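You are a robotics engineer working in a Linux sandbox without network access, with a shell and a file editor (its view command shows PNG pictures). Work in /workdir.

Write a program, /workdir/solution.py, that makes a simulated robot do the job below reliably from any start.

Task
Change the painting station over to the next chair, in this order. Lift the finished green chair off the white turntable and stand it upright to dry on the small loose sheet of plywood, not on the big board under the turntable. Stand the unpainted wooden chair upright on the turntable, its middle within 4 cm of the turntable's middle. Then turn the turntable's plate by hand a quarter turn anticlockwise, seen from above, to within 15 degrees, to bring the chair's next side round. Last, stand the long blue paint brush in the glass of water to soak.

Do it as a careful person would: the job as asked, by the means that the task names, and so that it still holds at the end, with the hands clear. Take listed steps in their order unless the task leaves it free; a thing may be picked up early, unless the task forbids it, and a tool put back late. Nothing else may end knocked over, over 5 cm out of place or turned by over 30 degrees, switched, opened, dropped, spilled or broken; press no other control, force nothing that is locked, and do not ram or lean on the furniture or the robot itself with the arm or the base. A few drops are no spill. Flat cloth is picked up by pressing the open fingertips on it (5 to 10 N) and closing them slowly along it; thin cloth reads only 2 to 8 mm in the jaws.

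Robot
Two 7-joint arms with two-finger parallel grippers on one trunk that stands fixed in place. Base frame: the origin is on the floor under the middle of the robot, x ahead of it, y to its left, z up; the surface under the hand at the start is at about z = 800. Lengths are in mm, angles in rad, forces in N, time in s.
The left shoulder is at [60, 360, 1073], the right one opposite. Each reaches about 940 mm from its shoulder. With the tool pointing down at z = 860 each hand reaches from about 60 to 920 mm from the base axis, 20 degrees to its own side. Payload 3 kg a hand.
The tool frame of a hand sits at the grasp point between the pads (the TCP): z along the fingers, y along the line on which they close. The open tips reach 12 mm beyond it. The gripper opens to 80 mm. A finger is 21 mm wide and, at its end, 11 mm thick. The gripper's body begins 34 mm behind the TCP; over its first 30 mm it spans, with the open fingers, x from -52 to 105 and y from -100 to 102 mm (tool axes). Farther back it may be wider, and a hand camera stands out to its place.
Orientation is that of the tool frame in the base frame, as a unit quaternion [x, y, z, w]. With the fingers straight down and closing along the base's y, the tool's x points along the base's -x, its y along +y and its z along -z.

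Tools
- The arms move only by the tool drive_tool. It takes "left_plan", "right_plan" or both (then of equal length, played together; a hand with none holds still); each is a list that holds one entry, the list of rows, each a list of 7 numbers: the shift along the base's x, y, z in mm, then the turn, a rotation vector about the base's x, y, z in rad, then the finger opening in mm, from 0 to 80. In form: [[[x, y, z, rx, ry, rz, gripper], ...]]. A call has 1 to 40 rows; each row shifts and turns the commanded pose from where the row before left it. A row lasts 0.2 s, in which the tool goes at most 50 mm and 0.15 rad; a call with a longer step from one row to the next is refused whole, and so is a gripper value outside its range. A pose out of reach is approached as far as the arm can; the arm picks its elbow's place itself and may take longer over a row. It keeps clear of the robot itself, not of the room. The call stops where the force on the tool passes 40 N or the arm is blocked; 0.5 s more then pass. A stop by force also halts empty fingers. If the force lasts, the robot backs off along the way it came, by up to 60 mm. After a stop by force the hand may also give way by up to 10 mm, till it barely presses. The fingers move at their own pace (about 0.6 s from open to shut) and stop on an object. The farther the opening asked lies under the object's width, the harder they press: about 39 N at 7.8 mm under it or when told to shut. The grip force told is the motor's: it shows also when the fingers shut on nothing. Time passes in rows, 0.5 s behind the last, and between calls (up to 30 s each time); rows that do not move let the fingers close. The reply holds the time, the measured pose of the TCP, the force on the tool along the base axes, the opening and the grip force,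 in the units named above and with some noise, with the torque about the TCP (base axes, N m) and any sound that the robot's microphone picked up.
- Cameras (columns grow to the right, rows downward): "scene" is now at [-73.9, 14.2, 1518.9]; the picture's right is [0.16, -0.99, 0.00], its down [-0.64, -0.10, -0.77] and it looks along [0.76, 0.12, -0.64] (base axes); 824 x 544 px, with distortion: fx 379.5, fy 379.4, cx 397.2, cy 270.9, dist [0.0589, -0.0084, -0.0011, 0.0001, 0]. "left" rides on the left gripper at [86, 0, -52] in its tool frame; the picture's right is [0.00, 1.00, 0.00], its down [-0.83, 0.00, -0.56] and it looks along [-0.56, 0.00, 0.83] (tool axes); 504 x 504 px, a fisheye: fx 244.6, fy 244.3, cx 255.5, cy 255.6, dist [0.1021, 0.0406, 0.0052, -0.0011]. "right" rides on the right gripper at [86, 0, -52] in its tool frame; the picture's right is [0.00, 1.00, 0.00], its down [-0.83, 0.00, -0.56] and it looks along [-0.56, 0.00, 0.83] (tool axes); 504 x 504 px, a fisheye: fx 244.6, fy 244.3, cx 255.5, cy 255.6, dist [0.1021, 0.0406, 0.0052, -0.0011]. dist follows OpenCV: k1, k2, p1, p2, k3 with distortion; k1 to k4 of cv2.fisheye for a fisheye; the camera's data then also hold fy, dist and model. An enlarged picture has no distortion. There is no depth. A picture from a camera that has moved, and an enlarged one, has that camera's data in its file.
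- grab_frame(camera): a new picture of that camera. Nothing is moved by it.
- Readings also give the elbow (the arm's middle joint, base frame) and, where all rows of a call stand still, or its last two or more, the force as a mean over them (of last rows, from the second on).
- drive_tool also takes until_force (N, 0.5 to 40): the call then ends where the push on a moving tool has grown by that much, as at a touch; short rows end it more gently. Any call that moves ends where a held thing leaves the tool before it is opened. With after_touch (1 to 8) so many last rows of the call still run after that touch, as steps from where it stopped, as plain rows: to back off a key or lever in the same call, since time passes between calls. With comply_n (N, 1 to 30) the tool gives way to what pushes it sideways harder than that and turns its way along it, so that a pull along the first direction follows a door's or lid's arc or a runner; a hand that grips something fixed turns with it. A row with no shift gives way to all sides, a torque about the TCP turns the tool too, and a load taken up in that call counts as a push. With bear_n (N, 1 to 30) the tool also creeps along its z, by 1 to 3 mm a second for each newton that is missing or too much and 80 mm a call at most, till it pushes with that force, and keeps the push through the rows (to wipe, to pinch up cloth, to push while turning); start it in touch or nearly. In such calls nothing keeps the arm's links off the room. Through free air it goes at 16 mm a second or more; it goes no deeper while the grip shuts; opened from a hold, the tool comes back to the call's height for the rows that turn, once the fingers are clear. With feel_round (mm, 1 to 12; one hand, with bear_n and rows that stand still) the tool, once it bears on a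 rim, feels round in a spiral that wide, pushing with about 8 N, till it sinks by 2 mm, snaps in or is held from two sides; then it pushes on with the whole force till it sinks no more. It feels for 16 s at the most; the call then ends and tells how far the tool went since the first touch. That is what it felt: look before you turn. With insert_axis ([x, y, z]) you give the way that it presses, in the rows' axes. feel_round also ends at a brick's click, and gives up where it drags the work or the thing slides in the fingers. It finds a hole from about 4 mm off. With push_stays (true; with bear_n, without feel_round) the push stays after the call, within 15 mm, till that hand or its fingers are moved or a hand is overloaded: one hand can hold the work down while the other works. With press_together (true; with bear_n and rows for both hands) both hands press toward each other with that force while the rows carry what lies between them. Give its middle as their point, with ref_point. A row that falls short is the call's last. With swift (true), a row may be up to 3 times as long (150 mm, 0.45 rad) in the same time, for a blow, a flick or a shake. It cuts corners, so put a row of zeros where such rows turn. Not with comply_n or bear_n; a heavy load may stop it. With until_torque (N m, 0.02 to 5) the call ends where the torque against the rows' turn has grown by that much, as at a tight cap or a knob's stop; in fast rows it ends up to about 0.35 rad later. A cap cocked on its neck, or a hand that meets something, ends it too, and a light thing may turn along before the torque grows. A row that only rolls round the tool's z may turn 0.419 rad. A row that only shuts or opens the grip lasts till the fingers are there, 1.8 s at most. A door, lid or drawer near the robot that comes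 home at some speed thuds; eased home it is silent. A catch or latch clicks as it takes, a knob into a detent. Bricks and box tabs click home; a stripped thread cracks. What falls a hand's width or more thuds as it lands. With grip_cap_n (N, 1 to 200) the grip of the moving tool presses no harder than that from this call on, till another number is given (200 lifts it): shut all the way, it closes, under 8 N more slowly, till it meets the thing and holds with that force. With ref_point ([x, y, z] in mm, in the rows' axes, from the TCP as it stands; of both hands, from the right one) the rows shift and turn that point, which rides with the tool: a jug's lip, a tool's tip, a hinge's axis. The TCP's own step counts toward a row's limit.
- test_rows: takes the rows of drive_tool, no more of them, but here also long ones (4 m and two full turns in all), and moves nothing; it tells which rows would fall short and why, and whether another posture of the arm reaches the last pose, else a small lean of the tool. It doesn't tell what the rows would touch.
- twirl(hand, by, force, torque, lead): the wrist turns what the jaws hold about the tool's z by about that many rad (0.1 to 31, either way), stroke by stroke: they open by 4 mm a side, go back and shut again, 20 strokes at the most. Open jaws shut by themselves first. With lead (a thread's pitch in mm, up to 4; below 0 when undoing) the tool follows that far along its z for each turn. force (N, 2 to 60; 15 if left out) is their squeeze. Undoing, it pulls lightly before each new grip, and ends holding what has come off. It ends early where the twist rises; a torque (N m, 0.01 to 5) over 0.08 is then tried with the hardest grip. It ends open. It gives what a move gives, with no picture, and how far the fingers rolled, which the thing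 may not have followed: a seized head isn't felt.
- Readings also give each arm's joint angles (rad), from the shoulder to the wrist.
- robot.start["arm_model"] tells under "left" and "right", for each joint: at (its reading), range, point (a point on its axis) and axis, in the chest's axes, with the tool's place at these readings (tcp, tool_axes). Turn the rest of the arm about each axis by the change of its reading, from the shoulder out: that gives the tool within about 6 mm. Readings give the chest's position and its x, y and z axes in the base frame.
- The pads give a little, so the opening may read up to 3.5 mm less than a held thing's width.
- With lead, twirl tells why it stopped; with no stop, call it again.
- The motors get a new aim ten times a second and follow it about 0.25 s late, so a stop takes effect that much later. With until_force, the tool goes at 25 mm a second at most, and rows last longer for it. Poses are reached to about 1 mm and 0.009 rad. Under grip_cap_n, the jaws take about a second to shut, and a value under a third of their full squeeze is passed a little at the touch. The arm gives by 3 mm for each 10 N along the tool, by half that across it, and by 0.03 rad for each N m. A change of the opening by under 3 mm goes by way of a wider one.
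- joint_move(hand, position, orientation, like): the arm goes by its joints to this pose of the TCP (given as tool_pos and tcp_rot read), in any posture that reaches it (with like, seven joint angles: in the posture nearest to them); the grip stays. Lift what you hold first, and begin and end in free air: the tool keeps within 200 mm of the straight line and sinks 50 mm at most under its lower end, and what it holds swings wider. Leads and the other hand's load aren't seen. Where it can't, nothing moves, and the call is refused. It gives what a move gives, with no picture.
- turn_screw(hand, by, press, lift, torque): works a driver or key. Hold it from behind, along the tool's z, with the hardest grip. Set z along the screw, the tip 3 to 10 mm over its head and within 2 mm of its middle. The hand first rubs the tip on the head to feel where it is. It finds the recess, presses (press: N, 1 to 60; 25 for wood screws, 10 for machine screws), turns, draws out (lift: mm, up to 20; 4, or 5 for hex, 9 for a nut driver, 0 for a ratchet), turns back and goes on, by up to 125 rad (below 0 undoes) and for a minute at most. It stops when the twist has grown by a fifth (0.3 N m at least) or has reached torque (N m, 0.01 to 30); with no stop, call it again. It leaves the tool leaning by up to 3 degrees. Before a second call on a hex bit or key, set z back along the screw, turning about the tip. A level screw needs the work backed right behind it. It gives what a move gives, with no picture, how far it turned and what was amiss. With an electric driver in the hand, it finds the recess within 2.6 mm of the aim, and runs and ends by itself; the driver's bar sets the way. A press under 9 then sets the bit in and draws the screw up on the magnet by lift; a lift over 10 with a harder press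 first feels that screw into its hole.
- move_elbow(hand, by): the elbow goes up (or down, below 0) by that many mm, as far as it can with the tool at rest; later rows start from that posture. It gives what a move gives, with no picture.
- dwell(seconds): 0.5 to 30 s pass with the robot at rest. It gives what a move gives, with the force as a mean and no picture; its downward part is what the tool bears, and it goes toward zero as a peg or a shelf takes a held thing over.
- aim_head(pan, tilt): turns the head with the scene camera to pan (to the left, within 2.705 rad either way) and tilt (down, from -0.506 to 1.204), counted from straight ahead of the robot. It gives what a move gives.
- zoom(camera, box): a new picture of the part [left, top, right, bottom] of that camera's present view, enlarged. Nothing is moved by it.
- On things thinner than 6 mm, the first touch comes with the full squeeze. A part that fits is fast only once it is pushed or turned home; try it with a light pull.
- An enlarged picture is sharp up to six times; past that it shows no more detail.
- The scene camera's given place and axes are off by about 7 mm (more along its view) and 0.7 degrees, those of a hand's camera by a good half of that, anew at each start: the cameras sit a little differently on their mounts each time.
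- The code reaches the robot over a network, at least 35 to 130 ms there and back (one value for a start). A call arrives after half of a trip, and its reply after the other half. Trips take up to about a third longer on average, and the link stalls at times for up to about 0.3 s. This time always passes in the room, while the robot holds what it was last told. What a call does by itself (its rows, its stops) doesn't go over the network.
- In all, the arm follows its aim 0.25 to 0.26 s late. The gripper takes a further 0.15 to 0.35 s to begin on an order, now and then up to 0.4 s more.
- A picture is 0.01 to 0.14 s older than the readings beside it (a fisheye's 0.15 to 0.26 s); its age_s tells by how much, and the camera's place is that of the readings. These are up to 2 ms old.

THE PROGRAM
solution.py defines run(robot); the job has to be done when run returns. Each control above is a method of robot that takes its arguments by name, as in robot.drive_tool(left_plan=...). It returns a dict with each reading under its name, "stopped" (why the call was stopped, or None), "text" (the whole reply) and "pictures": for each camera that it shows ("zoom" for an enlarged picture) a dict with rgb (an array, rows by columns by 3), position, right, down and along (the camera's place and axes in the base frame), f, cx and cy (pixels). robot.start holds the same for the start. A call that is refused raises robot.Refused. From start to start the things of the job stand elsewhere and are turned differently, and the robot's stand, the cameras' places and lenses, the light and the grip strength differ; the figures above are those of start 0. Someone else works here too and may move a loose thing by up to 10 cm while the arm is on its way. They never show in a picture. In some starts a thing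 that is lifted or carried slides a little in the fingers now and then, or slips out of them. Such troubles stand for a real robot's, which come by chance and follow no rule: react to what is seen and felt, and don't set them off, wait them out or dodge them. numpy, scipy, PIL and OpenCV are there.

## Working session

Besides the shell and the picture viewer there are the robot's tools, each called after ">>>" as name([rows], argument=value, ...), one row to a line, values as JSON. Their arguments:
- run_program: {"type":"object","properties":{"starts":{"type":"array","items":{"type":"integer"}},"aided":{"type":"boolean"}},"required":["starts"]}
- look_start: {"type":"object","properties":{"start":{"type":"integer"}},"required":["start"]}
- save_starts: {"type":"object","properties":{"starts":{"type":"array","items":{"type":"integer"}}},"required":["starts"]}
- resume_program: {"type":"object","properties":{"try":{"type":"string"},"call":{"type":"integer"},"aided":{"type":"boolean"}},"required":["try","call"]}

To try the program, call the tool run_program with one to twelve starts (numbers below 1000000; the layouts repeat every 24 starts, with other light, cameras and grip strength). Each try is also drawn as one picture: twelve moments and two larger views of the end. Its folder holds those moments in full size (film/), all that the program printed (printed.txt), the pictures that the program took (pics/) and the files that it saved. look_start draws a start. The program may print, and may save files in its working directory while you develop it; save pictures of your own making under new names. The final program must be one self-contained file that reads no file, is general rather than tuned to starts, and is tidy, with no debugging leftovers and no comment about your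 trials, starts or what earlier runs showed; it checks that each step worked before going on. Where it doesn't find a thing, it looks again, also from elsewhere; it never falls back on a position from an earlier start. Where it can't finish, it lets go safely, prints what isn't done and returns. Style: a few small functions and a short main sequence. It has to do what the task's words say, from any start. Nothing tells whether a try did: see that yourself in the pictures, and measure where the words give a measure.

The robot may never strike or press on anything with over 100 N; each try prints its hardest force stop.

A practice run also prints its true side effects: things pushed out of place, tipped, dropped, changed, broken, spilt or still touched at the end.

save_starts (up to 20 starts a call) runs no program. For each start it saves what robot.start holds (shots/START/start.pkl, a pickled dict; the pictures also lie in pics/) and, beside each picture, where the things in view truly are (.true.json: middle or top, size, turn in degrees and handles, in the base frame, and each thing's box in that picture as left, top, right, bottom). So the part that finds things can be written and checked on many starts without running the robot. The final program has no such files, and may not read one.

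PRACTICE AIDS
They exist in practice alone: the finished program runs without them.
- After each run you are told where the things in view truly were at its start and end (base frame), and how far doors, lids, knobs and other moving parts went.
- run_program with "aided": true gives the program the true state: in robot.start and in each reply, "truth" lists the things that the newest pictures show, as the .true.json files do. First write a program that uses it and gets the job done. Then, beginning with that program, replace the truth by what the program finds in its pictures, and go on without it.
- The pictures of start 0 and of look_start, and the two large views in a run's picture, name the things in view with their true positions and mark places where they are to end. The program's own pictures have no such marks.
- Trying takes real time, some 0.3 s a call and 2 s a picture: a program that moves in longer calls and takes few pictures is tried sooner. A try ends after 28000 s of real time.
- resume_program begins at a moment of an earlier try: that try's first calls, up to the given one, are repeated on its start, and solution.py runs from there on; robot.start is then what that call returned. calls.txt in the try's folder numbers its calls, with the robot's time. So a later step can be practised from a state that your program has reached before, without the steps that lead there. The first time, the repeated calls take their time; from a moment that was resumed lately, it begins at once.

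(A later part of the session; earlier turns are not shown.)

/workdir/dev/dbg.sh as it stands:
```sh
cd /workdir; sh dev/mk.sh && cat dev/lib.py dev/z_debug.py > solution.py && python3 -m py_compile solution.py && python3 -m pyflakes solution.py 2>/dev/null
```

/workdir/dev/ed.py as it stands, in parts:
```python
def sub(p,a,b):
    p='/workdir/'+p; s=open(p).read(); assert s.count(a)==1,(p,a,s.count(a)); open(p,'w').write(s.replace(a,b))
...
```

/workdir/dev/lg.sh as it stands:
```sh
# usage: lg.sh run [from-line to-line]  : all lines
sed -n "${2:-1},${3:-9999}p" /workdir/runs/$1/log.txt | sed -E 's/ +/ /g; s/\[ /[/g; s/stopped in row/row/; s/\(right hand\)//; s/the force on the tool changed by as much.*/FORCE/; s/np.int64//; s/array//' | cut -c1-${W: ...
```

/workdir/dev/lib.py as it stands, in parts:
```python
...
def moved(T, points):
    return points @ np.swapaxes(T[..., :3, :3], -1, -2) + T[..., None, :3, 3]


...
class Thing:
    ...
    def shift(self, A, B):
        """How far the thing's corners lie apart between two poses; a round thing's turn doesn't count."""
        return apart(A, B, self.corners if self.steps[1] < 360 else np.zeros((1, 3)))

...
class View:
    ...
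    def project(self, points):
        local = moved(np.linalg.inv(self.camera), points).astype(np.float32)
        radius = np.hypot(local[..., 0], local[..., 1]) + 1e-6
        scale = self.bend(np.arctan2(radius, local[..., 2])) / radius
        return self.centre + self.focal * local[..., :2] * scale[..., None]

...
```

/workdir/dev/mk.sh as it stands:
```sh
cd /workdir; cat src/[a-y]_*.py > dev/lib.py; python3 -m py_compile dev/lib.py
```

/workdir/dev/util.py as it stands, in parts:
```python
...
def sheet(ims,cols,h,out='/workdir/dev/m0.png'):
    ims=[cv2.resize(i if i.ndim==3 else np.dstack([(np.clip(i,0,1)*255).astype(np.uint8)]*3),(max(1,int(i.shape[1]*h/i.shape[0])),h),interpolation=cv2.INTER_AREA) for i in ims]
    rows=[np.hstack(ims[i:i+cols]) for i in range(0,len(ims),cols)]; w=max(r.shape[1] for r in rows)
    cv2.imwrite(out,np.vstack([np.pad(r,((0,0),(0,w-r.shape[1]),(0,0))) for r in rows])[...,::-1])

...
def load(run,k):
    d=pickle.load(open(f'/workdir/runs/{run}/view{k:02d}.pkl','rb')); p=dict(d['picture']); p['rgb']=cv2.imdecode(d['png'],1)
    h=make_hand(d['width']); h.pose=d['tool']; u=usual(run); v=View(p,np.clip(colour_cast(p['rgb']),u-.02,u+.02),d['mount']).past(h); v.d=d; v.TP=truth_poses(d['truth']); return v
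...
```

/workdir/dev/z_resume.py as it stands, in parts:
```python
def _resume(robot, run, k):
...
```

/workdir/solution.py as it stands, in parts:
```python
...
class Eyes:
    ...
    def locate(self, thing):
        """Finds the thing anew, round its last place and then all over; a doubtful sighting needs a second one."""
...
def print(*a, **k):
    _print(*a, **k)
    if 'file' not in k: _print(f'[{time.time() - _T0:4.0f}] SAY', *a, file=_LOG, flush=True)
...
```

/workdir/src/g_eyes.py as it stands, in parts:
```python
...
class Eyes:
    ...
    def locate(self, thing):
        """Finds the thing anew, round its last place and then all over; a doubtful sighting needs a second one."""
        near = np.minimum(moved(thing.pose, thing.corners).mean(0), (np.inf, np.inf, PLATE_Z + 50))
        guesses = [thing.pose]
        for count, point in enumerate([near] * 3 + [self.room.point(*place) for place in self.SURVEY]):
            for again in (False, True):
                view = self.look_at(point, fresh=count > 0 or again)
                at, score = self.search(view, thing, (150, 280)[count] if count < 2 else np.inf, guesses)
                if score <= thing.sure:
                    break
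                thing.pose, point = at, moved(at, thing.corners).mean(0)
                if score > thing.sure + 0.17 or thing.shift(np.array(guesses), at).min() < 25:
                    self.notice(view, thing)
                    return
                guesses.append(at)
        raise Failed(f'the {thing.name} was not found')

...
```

View /workdir/dev/m0.png

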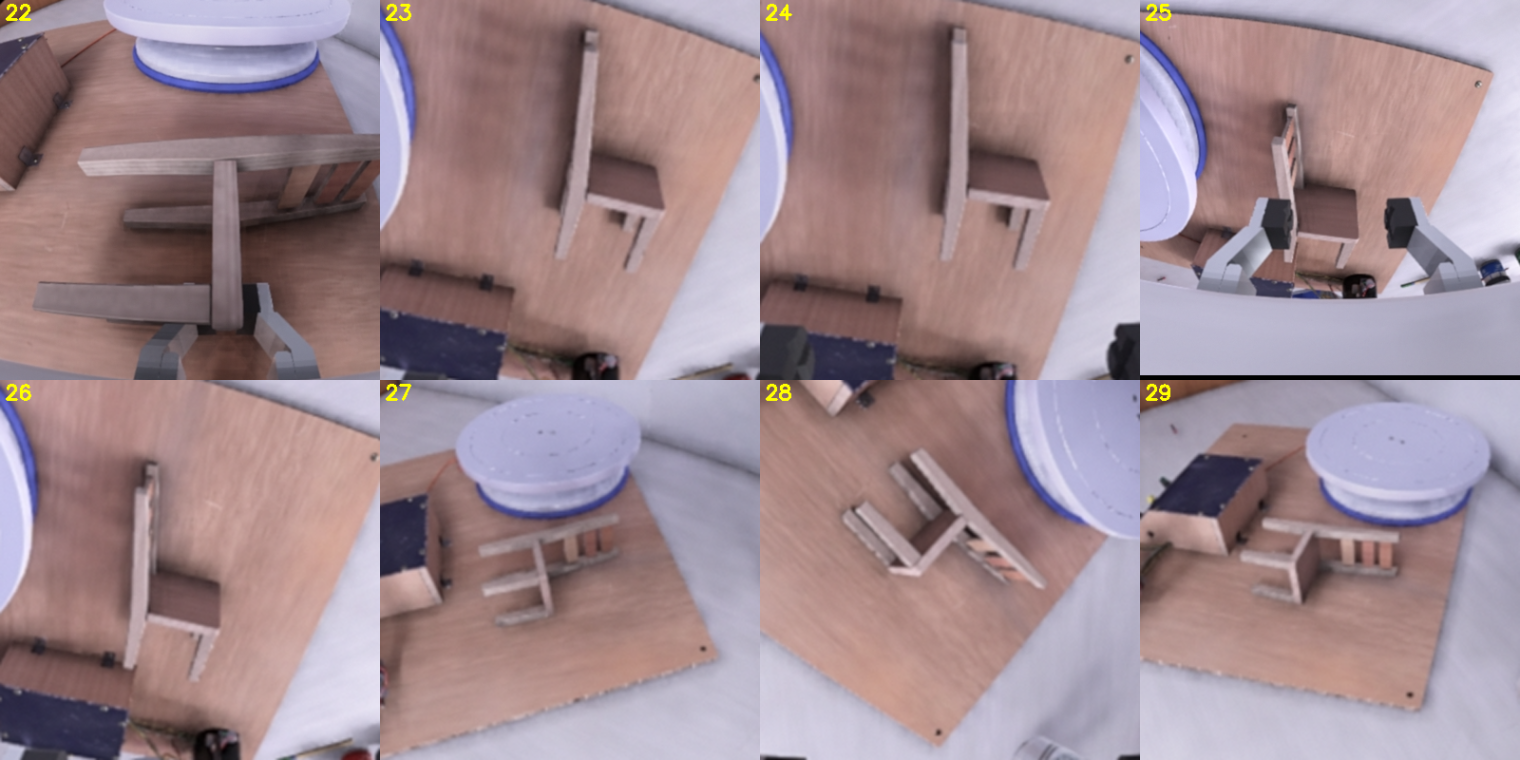

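```bash
cd /workdir/dev; cat > /tmp/e4.py <<'E'
import sys; sys.path.insert(0,'/workdir/dev')
from ed import *
sub('src/g_eyes.py','''                if score <= thing.sure:
                    break
                thing.pose, point = at, moved(at, thing.corners).mean(0)
                if score > thing.sure + 0.17 or thing.shift(np.array(guesses), at).min() < 25:
''','''                if score <= thing.sure - 0.1 * thing.outlined:
                    break
                thing.pose, point = at, moved(at, thing.corners).mean(0)
                witnesses = guesses if score > thing.sure else guesses[1:]
                if score > thing.sure + 0.17 or any(thing.shift(guess, at) < 25 for guess in witnesses):
''')
E
python /tmp/e4.py; cat z_resume.py; sed -n '112,120p' ../runs/031_start103/calls.txt | cut -c1-150
```

```text
def _resume(robot, run, k):
    robot = _Spy(robot); room = Room(robot); eyes = Eyes(room)
    d = pickle.load(open(f'/workdir/runs/{run}/view{k:02d}.pkl', 'rb'))
    for t in room.things + [room.wall]: t.pose = d['poses'][t.name]
    room.arm.wall = room.wall.pose; eyes.mount = d['mount']
    room.arm.opening = round(float(room.arm.read('width')))
    room.board.pose = room.others.pose = room.brink.pose = frame(room.turntable.pose[:3, 3], room.wall.pose[:3, 1], Z)
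    return room, eyes
112 340.3 s drive_tool
113 341.4 s dwell
114 341.6 s grab_frame
115 345.8 s drive_tool
116 348.1 s drive_tool
117 349.4 s joint_move
118 350.6 s dwell
119 350.7 s grab_frame
120 381.7 s joint_move
```

```bash
cd /workdir; sh dev/dbg.sh; cat dev/z_resume.py >> solution.py; cat >> solution.py <<'E'

def run(robot):
    room, eyes = _resume(robot, '031_start103', 26)
    eyes.locate(room.wooden)
    for step in (move_wooden_chair, turn_plate, soak_brush):
        step(room, eyes); print('Done', step.__name__)
E
```

```text
(no output)
```

>>> resume_program(try="runs/031_start103", call=116)

```text
start 103: the program crashed; ended at 351 s after 0 calls; force stops 0; side effects: chair tipped; picture: runs/032_start103/film.png
truly, at the start (base frame, mm): finished model chair middle [1000.0, -316.0, 965.0], turned -114.0 degrees; plywood sheet middle [325.0, 71.0, 804.0], turned 112.0 degrees; small wooden chair middle [749.0, -451.0, 885.0], turned 105.0 degrees; turntable top [924.0, -341.0, 880.0], turned -180.0 degrees; turntable plate middle [924.0, -341.0, 872.0], turned to 0.0 degrees (shut 0.0, open 90.0); blue art brush middle [327.0, -149.0, 805.0], turned 149.0 degrees; rinsing glass middle [500.0, -272.0, 846.0], turned 100.0 degrees; teach arm upper link middle [863.0, 108.0, 927.0], turned to -0.0 degrees (shut 0.0, open 60.0); teach arm fore link middle [854.0, 83.0, 890.0], turned to 0.0 degrees (shut 0.0, open 100.0); lid of the green paint middle [570.0, 295.0, 845.0], turned 180.0 degrees; lid of the blue paint middle [650.0, 295.0, 845.0], turned 180.0 degrees; teach arm swivel middle [887.0, 133.0, 884.0], turned to -0.0 degrees (shut 0.0, open -45.0); teach arm hand middle [849.0, 99.0, 838.0], turned to 0.0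 degrees (shut 0.0, open 110.0); pot of green paint middle [570.0, 295.0, 823.0], turned 180.0 degrees; lid of the red paint middle [730.0, 295.0, 845.0], turned 180.0 degrees; pot of blue paint middle [650.0, 295.0, 823.0], turned 180.0 degrees
truly, at the end (base frame, mm): finished model chair middle [318.0, 74.0, 894.0], turned -96.0 degrees; plywood sheet middle [325.0, 71.0, 804.0], turned 112.0 degrees; small wooden chair middle [996.0, -144.0, 844.0], turned -103.0 degrees; turntable top [924.0, -341.0, 880.0], turned -180.0 degrees; turntable plate middle [924.0, -341.0, 872.0], turned to 0.1 degrees (shut 0.0, open 90.0); blue art brush middle [327.0, -149.0, 805.0], turned 149.0 degrees; rinsing glass middle [500.0, -272.0, 846.0], turned 100.0 degrees; teach arm fore link middle [854.0, 83.0, 890.0], turned to 0.0 degrees (shut 0.0, open 100.0); teach arm upper link middle [863.0, 108.0, 927.0], turned to -0.0 degrees (shut 0.0, open 60.0); teach arm hand middle [849.0, 99.0, 838.0], turned to 0.0 degrees (shut 0.0, open 110.0); yellow signal wire middle [919.0, 92.0, 868.0]; grey signal wire middle [922.0, 87.0, 863.0]; teach arm swivel middle [887.0, 133.0, 884.0], turned to -0.0 degrees (shut 0.0, open -45.0)
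truly, parts that move: turntable plate turns from 0 (shut) to 90 (open) degrees: 0 at the start, 0 to 0.1 on the way, 0.1 at the end; teach arm upper link turns from 0 (shut) to 60 (open) degrees: -0 at the start, -0 to -0 on the way, -0 at the end; teach arm fore link turns from 0 (shut) to 100 (open) degrees: 0 at the start, 0 to 0 on the way, 0 at the end; teach arm swivel turns from 0 (shut) to -45 (open) degrees: -0 at the start, -0 to -0 on the way, -0 at the end; teach arm hand turns from 0 (shut) to 110 (open) degrees: 0 at the start, 0 to 0 on the way, 0 at the end
Traceback (most recent call last):
  File "solution.py", line 1544, in run
    room, eyes = _resume(robot, '031_start103', 26)
                 ~~~~~~~^^^^^^^^^^^^^^^^^^^^^^^^^^^
  File "solution.py", line 1535, in _resume
    robot = _Spy(robot); room = Room(robot); eyes = Eyes(room)
                                                    ~~~~^^^^^^
  File "solution.py", line 872, in __init__
    picture = room.robot.start['pictures']['right']
              ~~~~~~~~~~~~~~~~~~~~~~~~~~~~^^^^^^^^^
KeyError: 'right'
```

>>> resume_program(try="runs/031_start103", call=119)

```text
start 103: the program crashed; ended at 1457 s after 155 calls; force stops 0; side effects: chair tipped; picture: runs/033_start103/film.png
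truly, at the start (base frame, mm): finished model chair middle [1000.0, -316.0, 965.0], turned -114.0 degrees; plywood sheet middle [325.0, 71.0, 804.0], turned 112.0 degrees; small wooden chair middle [749.0, -451.0, 885.0], turned 105.0 degrees; turntable top [924.0, -341.0, 880.0], turned -180.0 degrees; turntable plate middle [924.0, -341.0, 872.0], turned to 0.0 degrees (shut 0.0, open 90.0); blue art brush middle [327.0, -149.0, 805.0], turned 149.0 degrees; rinsing glass middle [500.0, -272.0, 846.0], turned 100.0 degrees; teach arm upper link middle [863.0, 108.0, 927.0], turned to -0.0 degrees (shut 0.0, open 60.0); teach arm fore link middle [854.0, 83.0, 890.0], turned to 0.0 degrees (shut 0.0, open 100.0); lid of the green paint middle [570.0, 295.0, 845.0], turned 180.0 degrees; lid of the blue paint middle [650.0, 295.0, 845.0], turned 180.0 degrees; teach arm swivel middle [887.0, 133.0, 884.0], turned to -0.0 degrees (shut 0.0, open -45.0); teach arm hand middle [849.0, 99.0, 838.0], turned to 0.0 degrees (shut 0.0, open 110.0); pot of green paint middle [570.0, 295.0, 823.0], turned 180.0 degrees; lid of the red paint middle [730.0, 295.0, 845.0], turned 180.0 degrees; pot of blue paint middle [650.0, 295.0, 823.0], turned 180.0 degrees
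truly, at the end (base frame, mm): finished model chair middle [318.0, 74.0, 894.0], turned -96.0 degrees; plywood sheet middle [325.0, 71.0, 804.0], turned 112.0 degrees; small wooden chair middle [996.0, -144.0, 844.0], turned -103.0 degrees; turntable top [924.0, -341.0, 880.0], turned -180.0 degrees; turntable plate middle [924.0, -341.0, 872.0], turned to 0.1 degrees (shut 0.0, open 90.0); blue art brush middle [327.0, -149.0, 805.0], turned 149.0 degrees; rinsing glass middle [500.0, -272.0, 846.0], turned 100.0 degrees; lid of the green paint middle [570.0, 295.0, 845.0], turned 180.0 degrees; lid of the blue paint middle [650.0, 295.0, 845.0], turned 180.0 degrees; pot of green paint middle [570.0, 295.0, 823.0], turned 180.0 degrees; lid of the red paint middle [730.0, 295.0, 845.0], turned 180.0 degrees; pot of blue paint middle [650.0, 295.0, 823.0], turned 180.0 degrees; pot of red paint middle [730.0, 295.0, 823.0], turned 180.0 degrees; teach arm upper link middle [863.0, 108.0, 927.0], turned to -0.0 degrees (shut 0.0, open 60.0); stirring stick middle [780.0, 245.0, 802.0], turned -4.0 degrees; teach arm fore link middle [854.0, 83.0, 890.0], turned to 0.0 degrees (shut 0.0, open 100.0)
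truly, parts that move: turntable plate turns from 0 (shut) to 90 (open) degrees: 0 at the start, 0 to 0.1 on the way, 0.1 at the end; teach arm upper link turns from 0 (shut) to 60 (open) degrees: -0 at the start, -0 to -0 on the way, -0 at the end; teach arm fore link turns from 0 (shut) to 100 (open) degrees: 0 at the start, 0 to 0 on the way, 0 at the end; teach arm swivel turns from 0 (shut) to -45 (open) degrees: -0 at the start, -0 to -0 on the way, -0 at the end; teach arm hand turns from 0 (shut) to 110 (open) degrees: 0 at the start, 0 to 0 on the way, 0 at the end
Trying again: there is no free way for the arm
Traceback (most recent call last):
  File "solution.py", line 1547, in run
    step(room, eyes); print('Done', step.__name__)
    ~~~~^^^^^^^^^^^^
  File "solution.py", line 1422, in move_wooden_chair
    bring(room, eyes, room.wooden, Goals(room.turntable, poses, pose(55 * Z) @ poses, nearer / 15),
    ~~~~~^^^^^^^^^^^^^^^^^^^^^^^^^^^^^^^^^^^^^^^^^^^^^^^^^^^^^^^^^^^^^^^^^^^^^^^^^^^^^^^^^^^^^^^^^^
  File "solution.py", line 1355, in bring
    eyes.locate(thing)
    ~~~~~~~~~~~^^^^^^^
  File "solution.py", line 1016, in locate
    raise Failed(f'the {thing.name} was not found')
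<run_path>.Failed: the wooden chair was not found
```

```bash
cd /workdir/dev; W=150 sh lg.sh 033_start103 1 999 | grep -v 'joint r\|track [bgp]\|VIEW' | head -60; cat > t62.py <<'E'
from util import *
run=sys.argv[1]; ims=[]
for k in map(int,sys.argv[2].split(',')):
    v=load(run,k); im=v.picture['rgb'].copy(); uv=v.project(np.array([eval(sys.argv[3])],float))[0].astype(int); cv2.circle(im,tuple(uv),45,(255,0,0),1); cv2.putText(im,str(k),(5,20),0,.7,(255,255,0),2); ims.append(im)
sheet(ims,4,400)
E
OMP_NUM_THREADS=1 python t62.py 033_start103 0,1,2,3,4,5,6,7 "(996,-144,844)"
```

```text
[89] search wooden chair 150 0.61 [960. -88.3 814.6] yaw -23.9 tilt 128.6
[151] search wooden chair 150 0.56 [1061.1 -177.4 888.8] yaw 14.4 tilt 65.4
[275] search wooden chair 280 0.51 [733.3 -65.3 852.8] yaw 74.5 tilt 132.2
[425] search wooden chair inf 0.53 [681.7 -164.7 871.9] yaw -126.7 tilt 89.0
[567] search wooden chair inf 0.54 [943.9 -113.9 835.4] yaw -45.6 tilt 137.2
[747] search wooden chair inf 0.61 [325.7 -75.7 855.9] yaw -156.5 tilt 88.2
[860] search wooden chair inf 0.40 [973.6 -130.5 829.3] yaw -55.5 tilt 128.1
[992] search wooden chair inf 0.57 [632.5 16.2 872.8] yaw 16.7 tilt 111.3
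[1147] search wooden chair inf 0.60 [937.5 53.9 863.2] yaw 133.2 tilt 95.9
[1270] search wooden chair inf 0.51 [736.2 -309.6 885.9] yaw 157.7 tilt 121.6
[1368] search wooden chair inf 0.66 [320. -22.6 834.9] yaw -67.2 tilt 122.5
[1405] call RAISED Failed('a move was refused: it found no way there; nothing moved')
[1415] call RAISED Failed('a move was refused: it found no way there; nothing moved')
[1476] search wooden chair inf 0.67 [309.4 -27.7 840.7] yaw -66.1 tilt 121.8
[1616] PLAN wooden chair to board ((143), 10, ([28.5, -25. , 28. ]), 'z', [-0.34, 0.03, -0.94])
[1617] pick RAISED Failed('there is no free way for the arm')
[1617] SAY Trying again: there is no free way for the arm
[1695] search wooden chair 150 0.60 [295.1 23.2 894. ] yaw -159.0 tilt 0.0
[1738] search wooden chair 150 0.64 [371.7 -18. 931.9] yaw 112.5 tilt 22.0
[1792] search wooden chair 280 0.51 [663.5 -26.4 864.2] yaw 75.4 tilt 122.9
[1874] search wooden chair inf 0.66 [617.6 -148.4 902.1] yaw -41.4 tilt 12.9
[1984] search wooden chair inf 0.52 [689.8 -116.5 854.9] yaw 4.5 tilt 118.8
[2017] search wooden chair inf 0.76 [648.2 -88.8 897. ] yaw 137.0 tilt 0.0
[2158] search wooden chair inf 0.52 [686.1 -169.6 854.2] yaw 100.9 tilt 125.2
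[2348] search wooden chair inf 0.63 [327.7 -81. 860.5] yaw -156.6 tilt 87.6
[2489] search wooden chair inf 0.53 [351.3 -12.4 862.1] yaw 112.6 tilt 91.7
[2512] call RAISED Failed('a move was refused: it found no way there; nothing moved')
[2651] search wooden chair inf 0.56 [350.2 104. 832. ] yaw -118.2 tilt 104.5
[2794] search wooden chair inf 0.61 [403.1 1.8 894. ] yaw 20.8 tilt 0.0
[2987] search wooden chair inf 0.62 [665.7 -210.7 896.2] yaw -135.6 tilt 47.9
[3085] search wooden chair inf 0.52 [720.5 -202.9 861. ] yaw -144.5 tilt 96.6
[3193] search wooden chair inf 0.53 [234. 49.4 904.6] yaw -51.0 tilt 40.8
[3346] search wooden chair inf 0.62 [939.9 57. 859.8] yaw 134.9 tilt 96.8
[3475] search wooden chair inf 0.63 [994.5 -141.6 858.3] yaw 147.6 tilt 118.5
[3579] search wooden chair inf 0.65 [581.6 -74.2 850.7] yaw 42.9 tilt 87.6
[3714] search wooden chair inf 0.54 [960.2 -111.8 829.2] yaw -34.2 tilt 132.1
[3847] search wooden chair inf 0.58 [723.9 135.4 891.4] yaw 16.9 tilt 114.7
[3964] search wooden chair inf 0.52 [689.6 25.1 888.5] yaw 63.2 tilt 135.8
```

View /workdir/dev/m0.png

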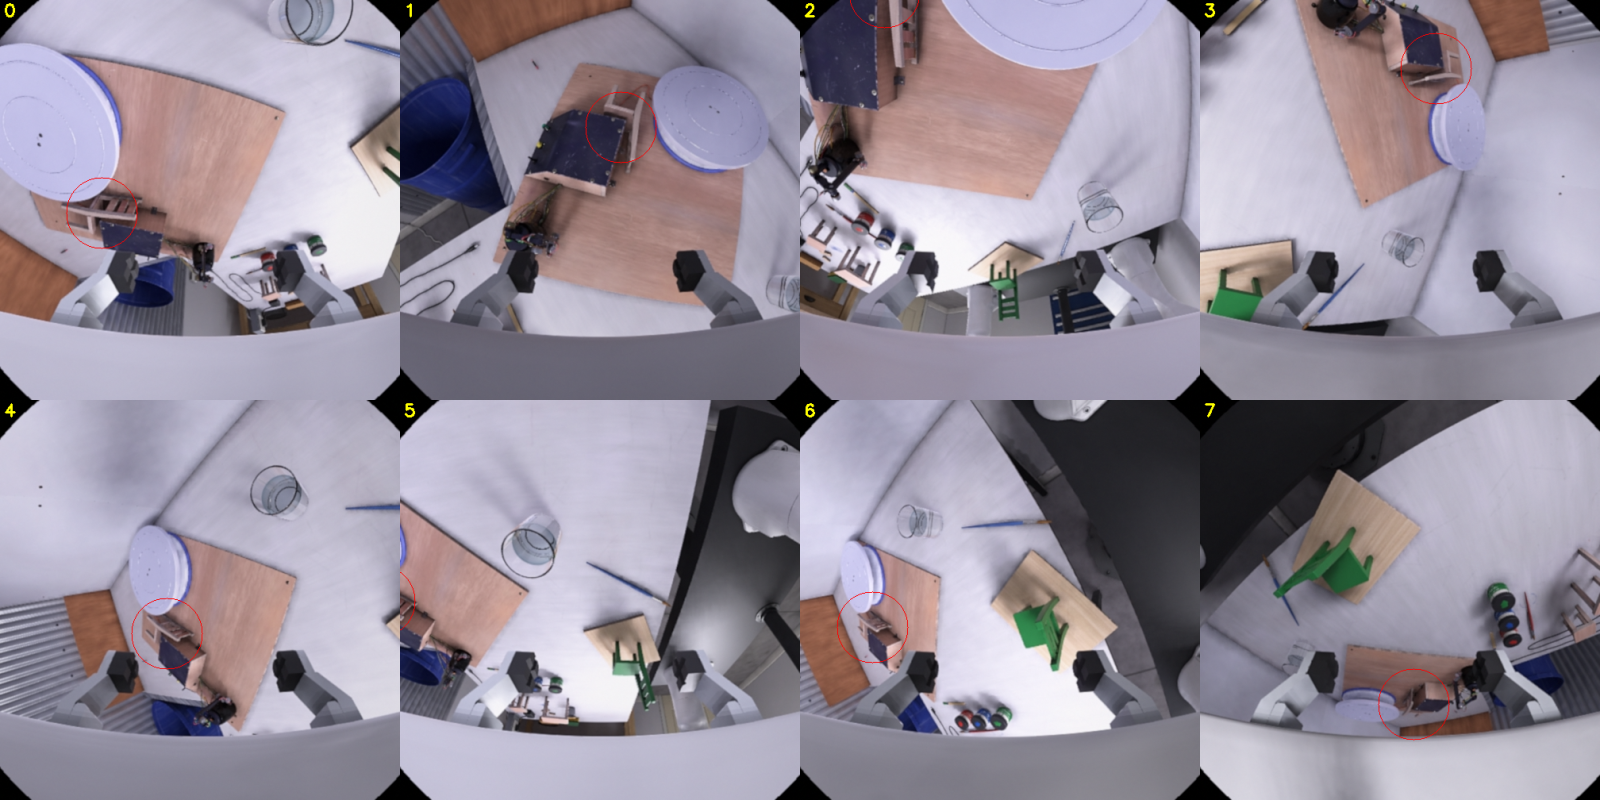

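```bash
cd /workdir/runs; grep -H -E 'search wooden chair (150|280|inf) .* tilt ([1-9][0-9]|1[0-9][0-9])\.' */log.txt | grep -v '^03[13]_start103' | sed -E 's/ +/ /g; s/\/log.txt:\[ ?[0-9]+\]//; s/search wooden chair//' | awk '{k=$1; n[k]++; if (n[k]<=7) print}' | cut -c1-150; cat ../dev/t31.py | head -50; ls ../dev/*.py | tr '\n' ' '
```

```text
008_start4  150 0.61 [ 760.2 -485.9 890.4] yaw -32.0 tilt 32.9 TRUE [772.0, -488.0, 885.0] yaw -123.0 tilt 0
009_start5  150 0.68 [ 694.1 -358.3 840.6] yaw 178.7 tilt 79.7 TRUE [695.0, -358.0, 842.0] yaw -180.0 tilt 81
010_start29  150 0.70 [ 990.2 -304.7 969.1] yaw -137.0 tilt 52.9 TRUE [925.0, -389.0, 965.0] yaw -61.0 tilt 0
010_start30  150 0.88 [ 570.8 -363.6 838.6] yaw 41.5 tilt 89.7 TRUE [567.0, -366.0, 834.0] yaw -21.0 tilt 89
010_start30  150 0.91 [ 569.8 -363.6 836.9] yaw 44.9 tilt 89.2 TRUE [567.0, -366.0, 834.0] yaw -21.0 tilt 89
010_start30  150 0.91 [ 569.7 -363.7 836.3] yaw 49.5 tilt 89.4 TRUE [567.0, -366.0, 834.0] yaw -21.0 tilt 89
010_start30  150 0.91 [ 569.7 -363.7 836.4] yaw 48.3 tilt 89.3 TRUE [567.0, -366.0, 834.0] yaw -21.0 tilt 89
010_start30  150 0.91 [ 569.7 -363.6 836.4] yaw 50.5 tilt 89.4 TRUE [567.0, -366.0, 834.0] yaw -21.0 tilt 89
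010_start30  150 0.90 [ 569.7 -363.8 836.3] yaw 49.2 tilt 89.3 TRUE [567.0, -366.0, 834.0] yaw -21.0 tilt 89
010_start30  150 0.91 [ 569.7 -363.7 836.2] yaw 50.0 tilt 89.4 TRUE [567.0, -366.0, 834.0] yaw -21.0 tilt 89
011_start30  150 0.46 [ 741.9 -270.4 847.1] yaw -127.7 tilt 89.9 TRUE [575.0, -414.0, 834.0] yaw 5.0 tilt 89
011_start30  280 0.76 [ 576.5 -411.7 839.8] yaw 23.7 tilt 87.7 TRUE [575.0, -414.0, 834.0] yaw 5.0 tilt 89
011_start30  280 0.81 [ 574.7 -409.1 833.2] yaw 78.6 tilt 89.7 TRUE [575.0, -414.0, 834.0] yaw 5.0 tilt 89
011_start30  150 0.79 [590.1 24.4 834.9] yaw 96.3 tilt 89.2 TRUE [593.0, 24.0, 834.0] yaw 40.0 tilt 89
011_start30  150 0.75 [571.1 110.6 838.8] yaw 25.2 tilt 87.0 TRUE [571.0, 114.0, 834.0] yaw 39.0 tilt 89
011_start30  150 0.83 [569.9 118.1 834.7] yaw 89.0 tilt 89.2 TRUE [571.0, 114.0, 834.0] yaw 39.0 tilt 89
011_start30  150 0.66 [ 845.3 -130.7 851.1] yaw 88.9 tilt 91.4 TRUE [842.0, -133.0, 844.0] yaw 72.0 tilt 92
011_start70  150 0.71 [ 614.5 -264.3 840. ] yaw -142.5 tilt 83.6 TRUE [615.0, -265.0, 837.0] yaw -142.0 tilt 85
011_start70  150 0.70 [ 615.8 -263.7 838.4] yaw -141.9 tilt 85.1 TRUE [615.0, -265.0, 837.0] yaw -142.0 tilt 85
011_start70  150 0.69 [ 615.8 -263.6 838.5] yaw -141.8 tilt 85.1 TRUE [615.0, -265.0, 837.0] yaw -142.0 tilt 85
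011_start70  150 0.70 [ 615.7 -263.5 838.4] yaw -141.8 tilt 85.1 TRUE [615.0, -265.0, 837.0] yaw -142.0 tilt 85
011_start70  150 0.70 [ 615.7 -263.6 838.4] yaw -141.8 tilt 85.1 TRUE [615.0, -265.0, 837.0] yaw -142.0 tilt 85
011_start70  150 0.70 [ 615.7 -263.6 838.4] yaw -141.8 tilt 85.1 TRUE [615.0, -265.0, 837.0] yaw -142.0 tilt 85
011_start70  150 0.70 [ 615.8 -263.6 838.6] yaw -141.8 tilt 85.1 TRUE [615.0, -265.0, 837.0] yaw -142.0 tilt 85
012_start113  150 0.47 [ 668.3 -267.7 859.8] yaw -86.2 tilt 79.6
012_start113  inf 0.51 [ 732.5 -393.4 869.1] yaw 111.3 tilt 53.2
012_start113  inf 0.64 [ 723.5 -384.6 877.5] yaw -172.5 tilt 11.7
012_start113  inf 0.60 [387.6 49. 884. ] yaw -0.5 tilt 56.0
012_start113  inf 0.49 [198.7 601.6 861.5] yaw 179.8 tilt 77.4
012_start113  inf 0.45 [646.3 -71.9 902.6] yaw -132.6 tilt 20.8
012_start113  inf 0.44 [ 736.2 -363.3 839.9] yaw 105.8 tilt 132.5
012_start115  150 0.67 [ 754. -444.9 833.1] yaw 72.9 tilt 99.4
012_start115  150 0.82 [ 747.1 -443.8 838.6] yaw 72.7 tilt 84.0
012_start115  280 0.76 [ 749. -443.9 836.1] yaw 72.5 tilt 83.1
012_start115  150 0.55 [ 706.5 -189.9 846.7] yaw -59.8 tilt 85.1
012_start115  280 0.45 [770.2 21.8 907.4] yaw -126.8 tilt 27.3
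012_start115  inf 0.49 [ 678.7 -136.4 917.6] yaw 47.3 tilt 16.9
012_start115  inf 0.55 [ 734. -163.1 891.2] yaw -127.5 tilt 13.6
# plans for fallen things
from t9 import *
rng=np.random.default_rng(int(sys.argv[1])); T0=time.time(); res=[]
while time.time()-T0<1500:
    i=rng.integers(24); room=true_room(i); G=[]
    lib.bring=lambda room,eyes,thing,goals,arrived: G.append(goals)
    move_green_chair(room,None); move_wooden_chair(room,None); soak_brush(room,None)
    n=rng.choice(list(map(int,sys.argv[2]))); th=(room.green,room.wooden,room.brush)[n]
    if n>0: room.green.pose=room.sheet.pose@G[0].poses[rng.integers(24)]
    if n>1: room.wooden.pose=room.turntable.pose@G[1].poses[rng.integers(24)]
    a,b=th.pose[:3,3],G[n].base.pose[:3,3]
    for _ in range(200):
        r=rng.choice([0,1,2,2,3]); rest=th.rests[r] if n<2 else np.eye(4); c=moved(rest,th.corners); rest=pose(-np.r_[c[:,:2].mean(0),c[:,2].min()])@rest
        u=rng.random(); p=(a+(b-a)*u)*(1,1,0)+800*Z+rng.normal(size=3)*(60,60,0)
        at=pose(p)@spin(Z,rng.random()*360)@rest; pts=moved(at,th.edges[:,0]); rel=moved(np.linalg.inv(room.board.pose),pts)
        if room.board.distance(p[None]+5*Z)[0]<0: at=pose(12*Z)@at
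        elif room.sheet.distance(p[None]+5*Z)[0]<0: at=pose(9*Z)@at
        if min(o.distance(moved(at,th.edges[:,0])).min() for o in room.obstacles(th))>5 and rel[:,0].min()>-690 and np.hypot(*rel[:,:2].T).min()>125: break
    th.pose=at; near=min((o.distance(moved(at,th.edges[:,0])).min(),o.name) for o in room.obstacles(th))
    s=describe(room,th,G[n]); res.append('NONE' in s or s.count(',')>2)
    if 'NO' in s or ',' in s: print(i,'rest',r,p[:2].round(),'updir',at[:2,2].round(1),f'{near[0]:.0f} {near[1]}',s,flush=True)
    if res[-1]: pickle.dump((i,n,at,room.green.pose,room.wooden.pose),open(f'/tmp/none_{sys.argv[1]}_{len(res)}.pkl','wb'))
print(sum(res),'of',len(res))
../dev/bench.py ../dev/cam.py ../dev/chk.py ../dev/e.py ../dev/e1.py ../dev/ed.py ../dev/exp1.py ../dev/exp2.py ../dev/exp3.py ../dev/exph.py ../dev/fitchair.py ../dev/hb.py ../dev/hb2.py ../dev/hb3.py ../dev/hb4.py ../dev/lib.py ../dev/model0.py ../dev/mont.py ../dev/show.py ../dev/sim.py ../dev/slips.py ../dev/solution_013.py ../dev/summ.py ../dev/t1.py ../dev/t10.py ../dev/t11.py ../dev/t12.py ../dev/t13.py ../dev/t14.py ../dev/t15.py ../dev/t16.py ../dev/t17.py ../dev/t18.py ../dev/t19.py ../dev/t2.py ../dev/t20.py ../dev/t21.py ../dev/t22.py ../dev/t23.py ../dev/t24.py ../dev/t25.py ../dev/t26.py ../dev/t27.py ../dev/t28.py ../dev/t29.py ../dev/t3.py ../dev/t30.py ../dev/t31.py ../dev/t32.py ../dev/t33.py ../dev/t34.py ../dev/t35.py ../dev/t36.py ../dev/t37.py ../dev/t38.py ../dev/t39.py ../dev/t4.py ../dev/t40.py ../dev/t41.py ../dev/t42.py ../dev/t43.py ../dev/t44.py ../dev/t45.py ../dev/t46.py ../dev/t47.py ../dev/t48.py ../dev/t49.py ../dev/t5.py ../dev/t50.py ../dev/t51.py ../dev/t52.py ../dev/t53.py ../dev/t54.py ../dev/t55.py ../dev/t56.py ../dev/t57.py ../dev/t58.py ../dev/t59.py ../dev/t6.py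 ../dev/t60.py ../dev/t61.py ../dev/t62.py ../dev/t7.py ../dev/t8.py ../dev/t9.py ../dev/tips.py ../dev/util.py ../dev/z_debug.py ../dev/z_resume.py ../dev/z_wall.py 
```

```bash
cd /workdir; ls; ls src dev; wc -l src/*.py; cat dev/mk.sh dev/dbg.sh
```

```text
__pycache__
dev
pics
runs
shots
solution.py
src
src_v1
src_v2
src_v3
src_v4
src_v5
start0
dev:
__pycache__
bench.py
cam.py
cand0.pkl
cand1.pkl
chk.py
dbg.sh
e.py
e1.py
ed.py
exp1.py
exp2.py
exp3.py
exph.py
fallen.pkl
fitchair.py
hb.py
hb2.py
hb3.py
hb4.py
lg.sh
lib.py
m0.png
m1.png
m2.png
mk.sh
model0.py
mont.py
o0.png
o1.png
o2.png
probe_list.txt
show.py
sim.py
slips.py
solution_013.py
summ.py
t1.py
t10.py
t11.py
t12.py
t13.py
t14.py
t15.py
t16.py
t17.py
t18.py
t19.py
t2.py
t20.py
t21.py
t22.py
t23.py
t24.py
t25.py
t26.py
t27.py
t28.py
t29.py
t3.py
t30.py
t31.py
t32.py
t33.py
t34.py
t35.py
t36.py
t37.py
t38.py
t39.py
t4.py
t40.py
t41.py
t42.py
t43.py
t44.py
t45.py
t46.py
t47.py
t48.py
t49.py
t5.py
t50.py
t51.py
t52.py
t53.py
t54.py
t55.py
t56.py
t57.py
t58.py
t59.py
t6.py
t60.py
t61.py
t62.py
t7.py
t8.py
t9.py
tips.py
util.py
views.pkl
z_debug.py
z_resume.py
z_wall.py

src:
a_geom.py
b_arm.py
c_things.py
d_vision.py
e_find.py
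f_station.py
g_eyes.py
h_hand.py
m_main.py
  117 src/a_geom.py
  144 src/b_arm.py
  213 src/c_things.py
  210 src/d_vision.py
   68 src/e_find.py
  107 src/f_station.py
  180 src/g_eyes.py
  355 src/h_hand.py
   79 src/m_main.py
 1473 total
cd /workdir; cat src/[a-y]_*.py > dev/lib.py; python3 -m py_compile dev/lib.py
cd /workdir; sh dev/mk.sh && cat dev/lib.py dev/z_debug.py > solution.py && python3 -m py_compile solution.py && python3 -m pyflakes solution.py 2>/dev/null
```

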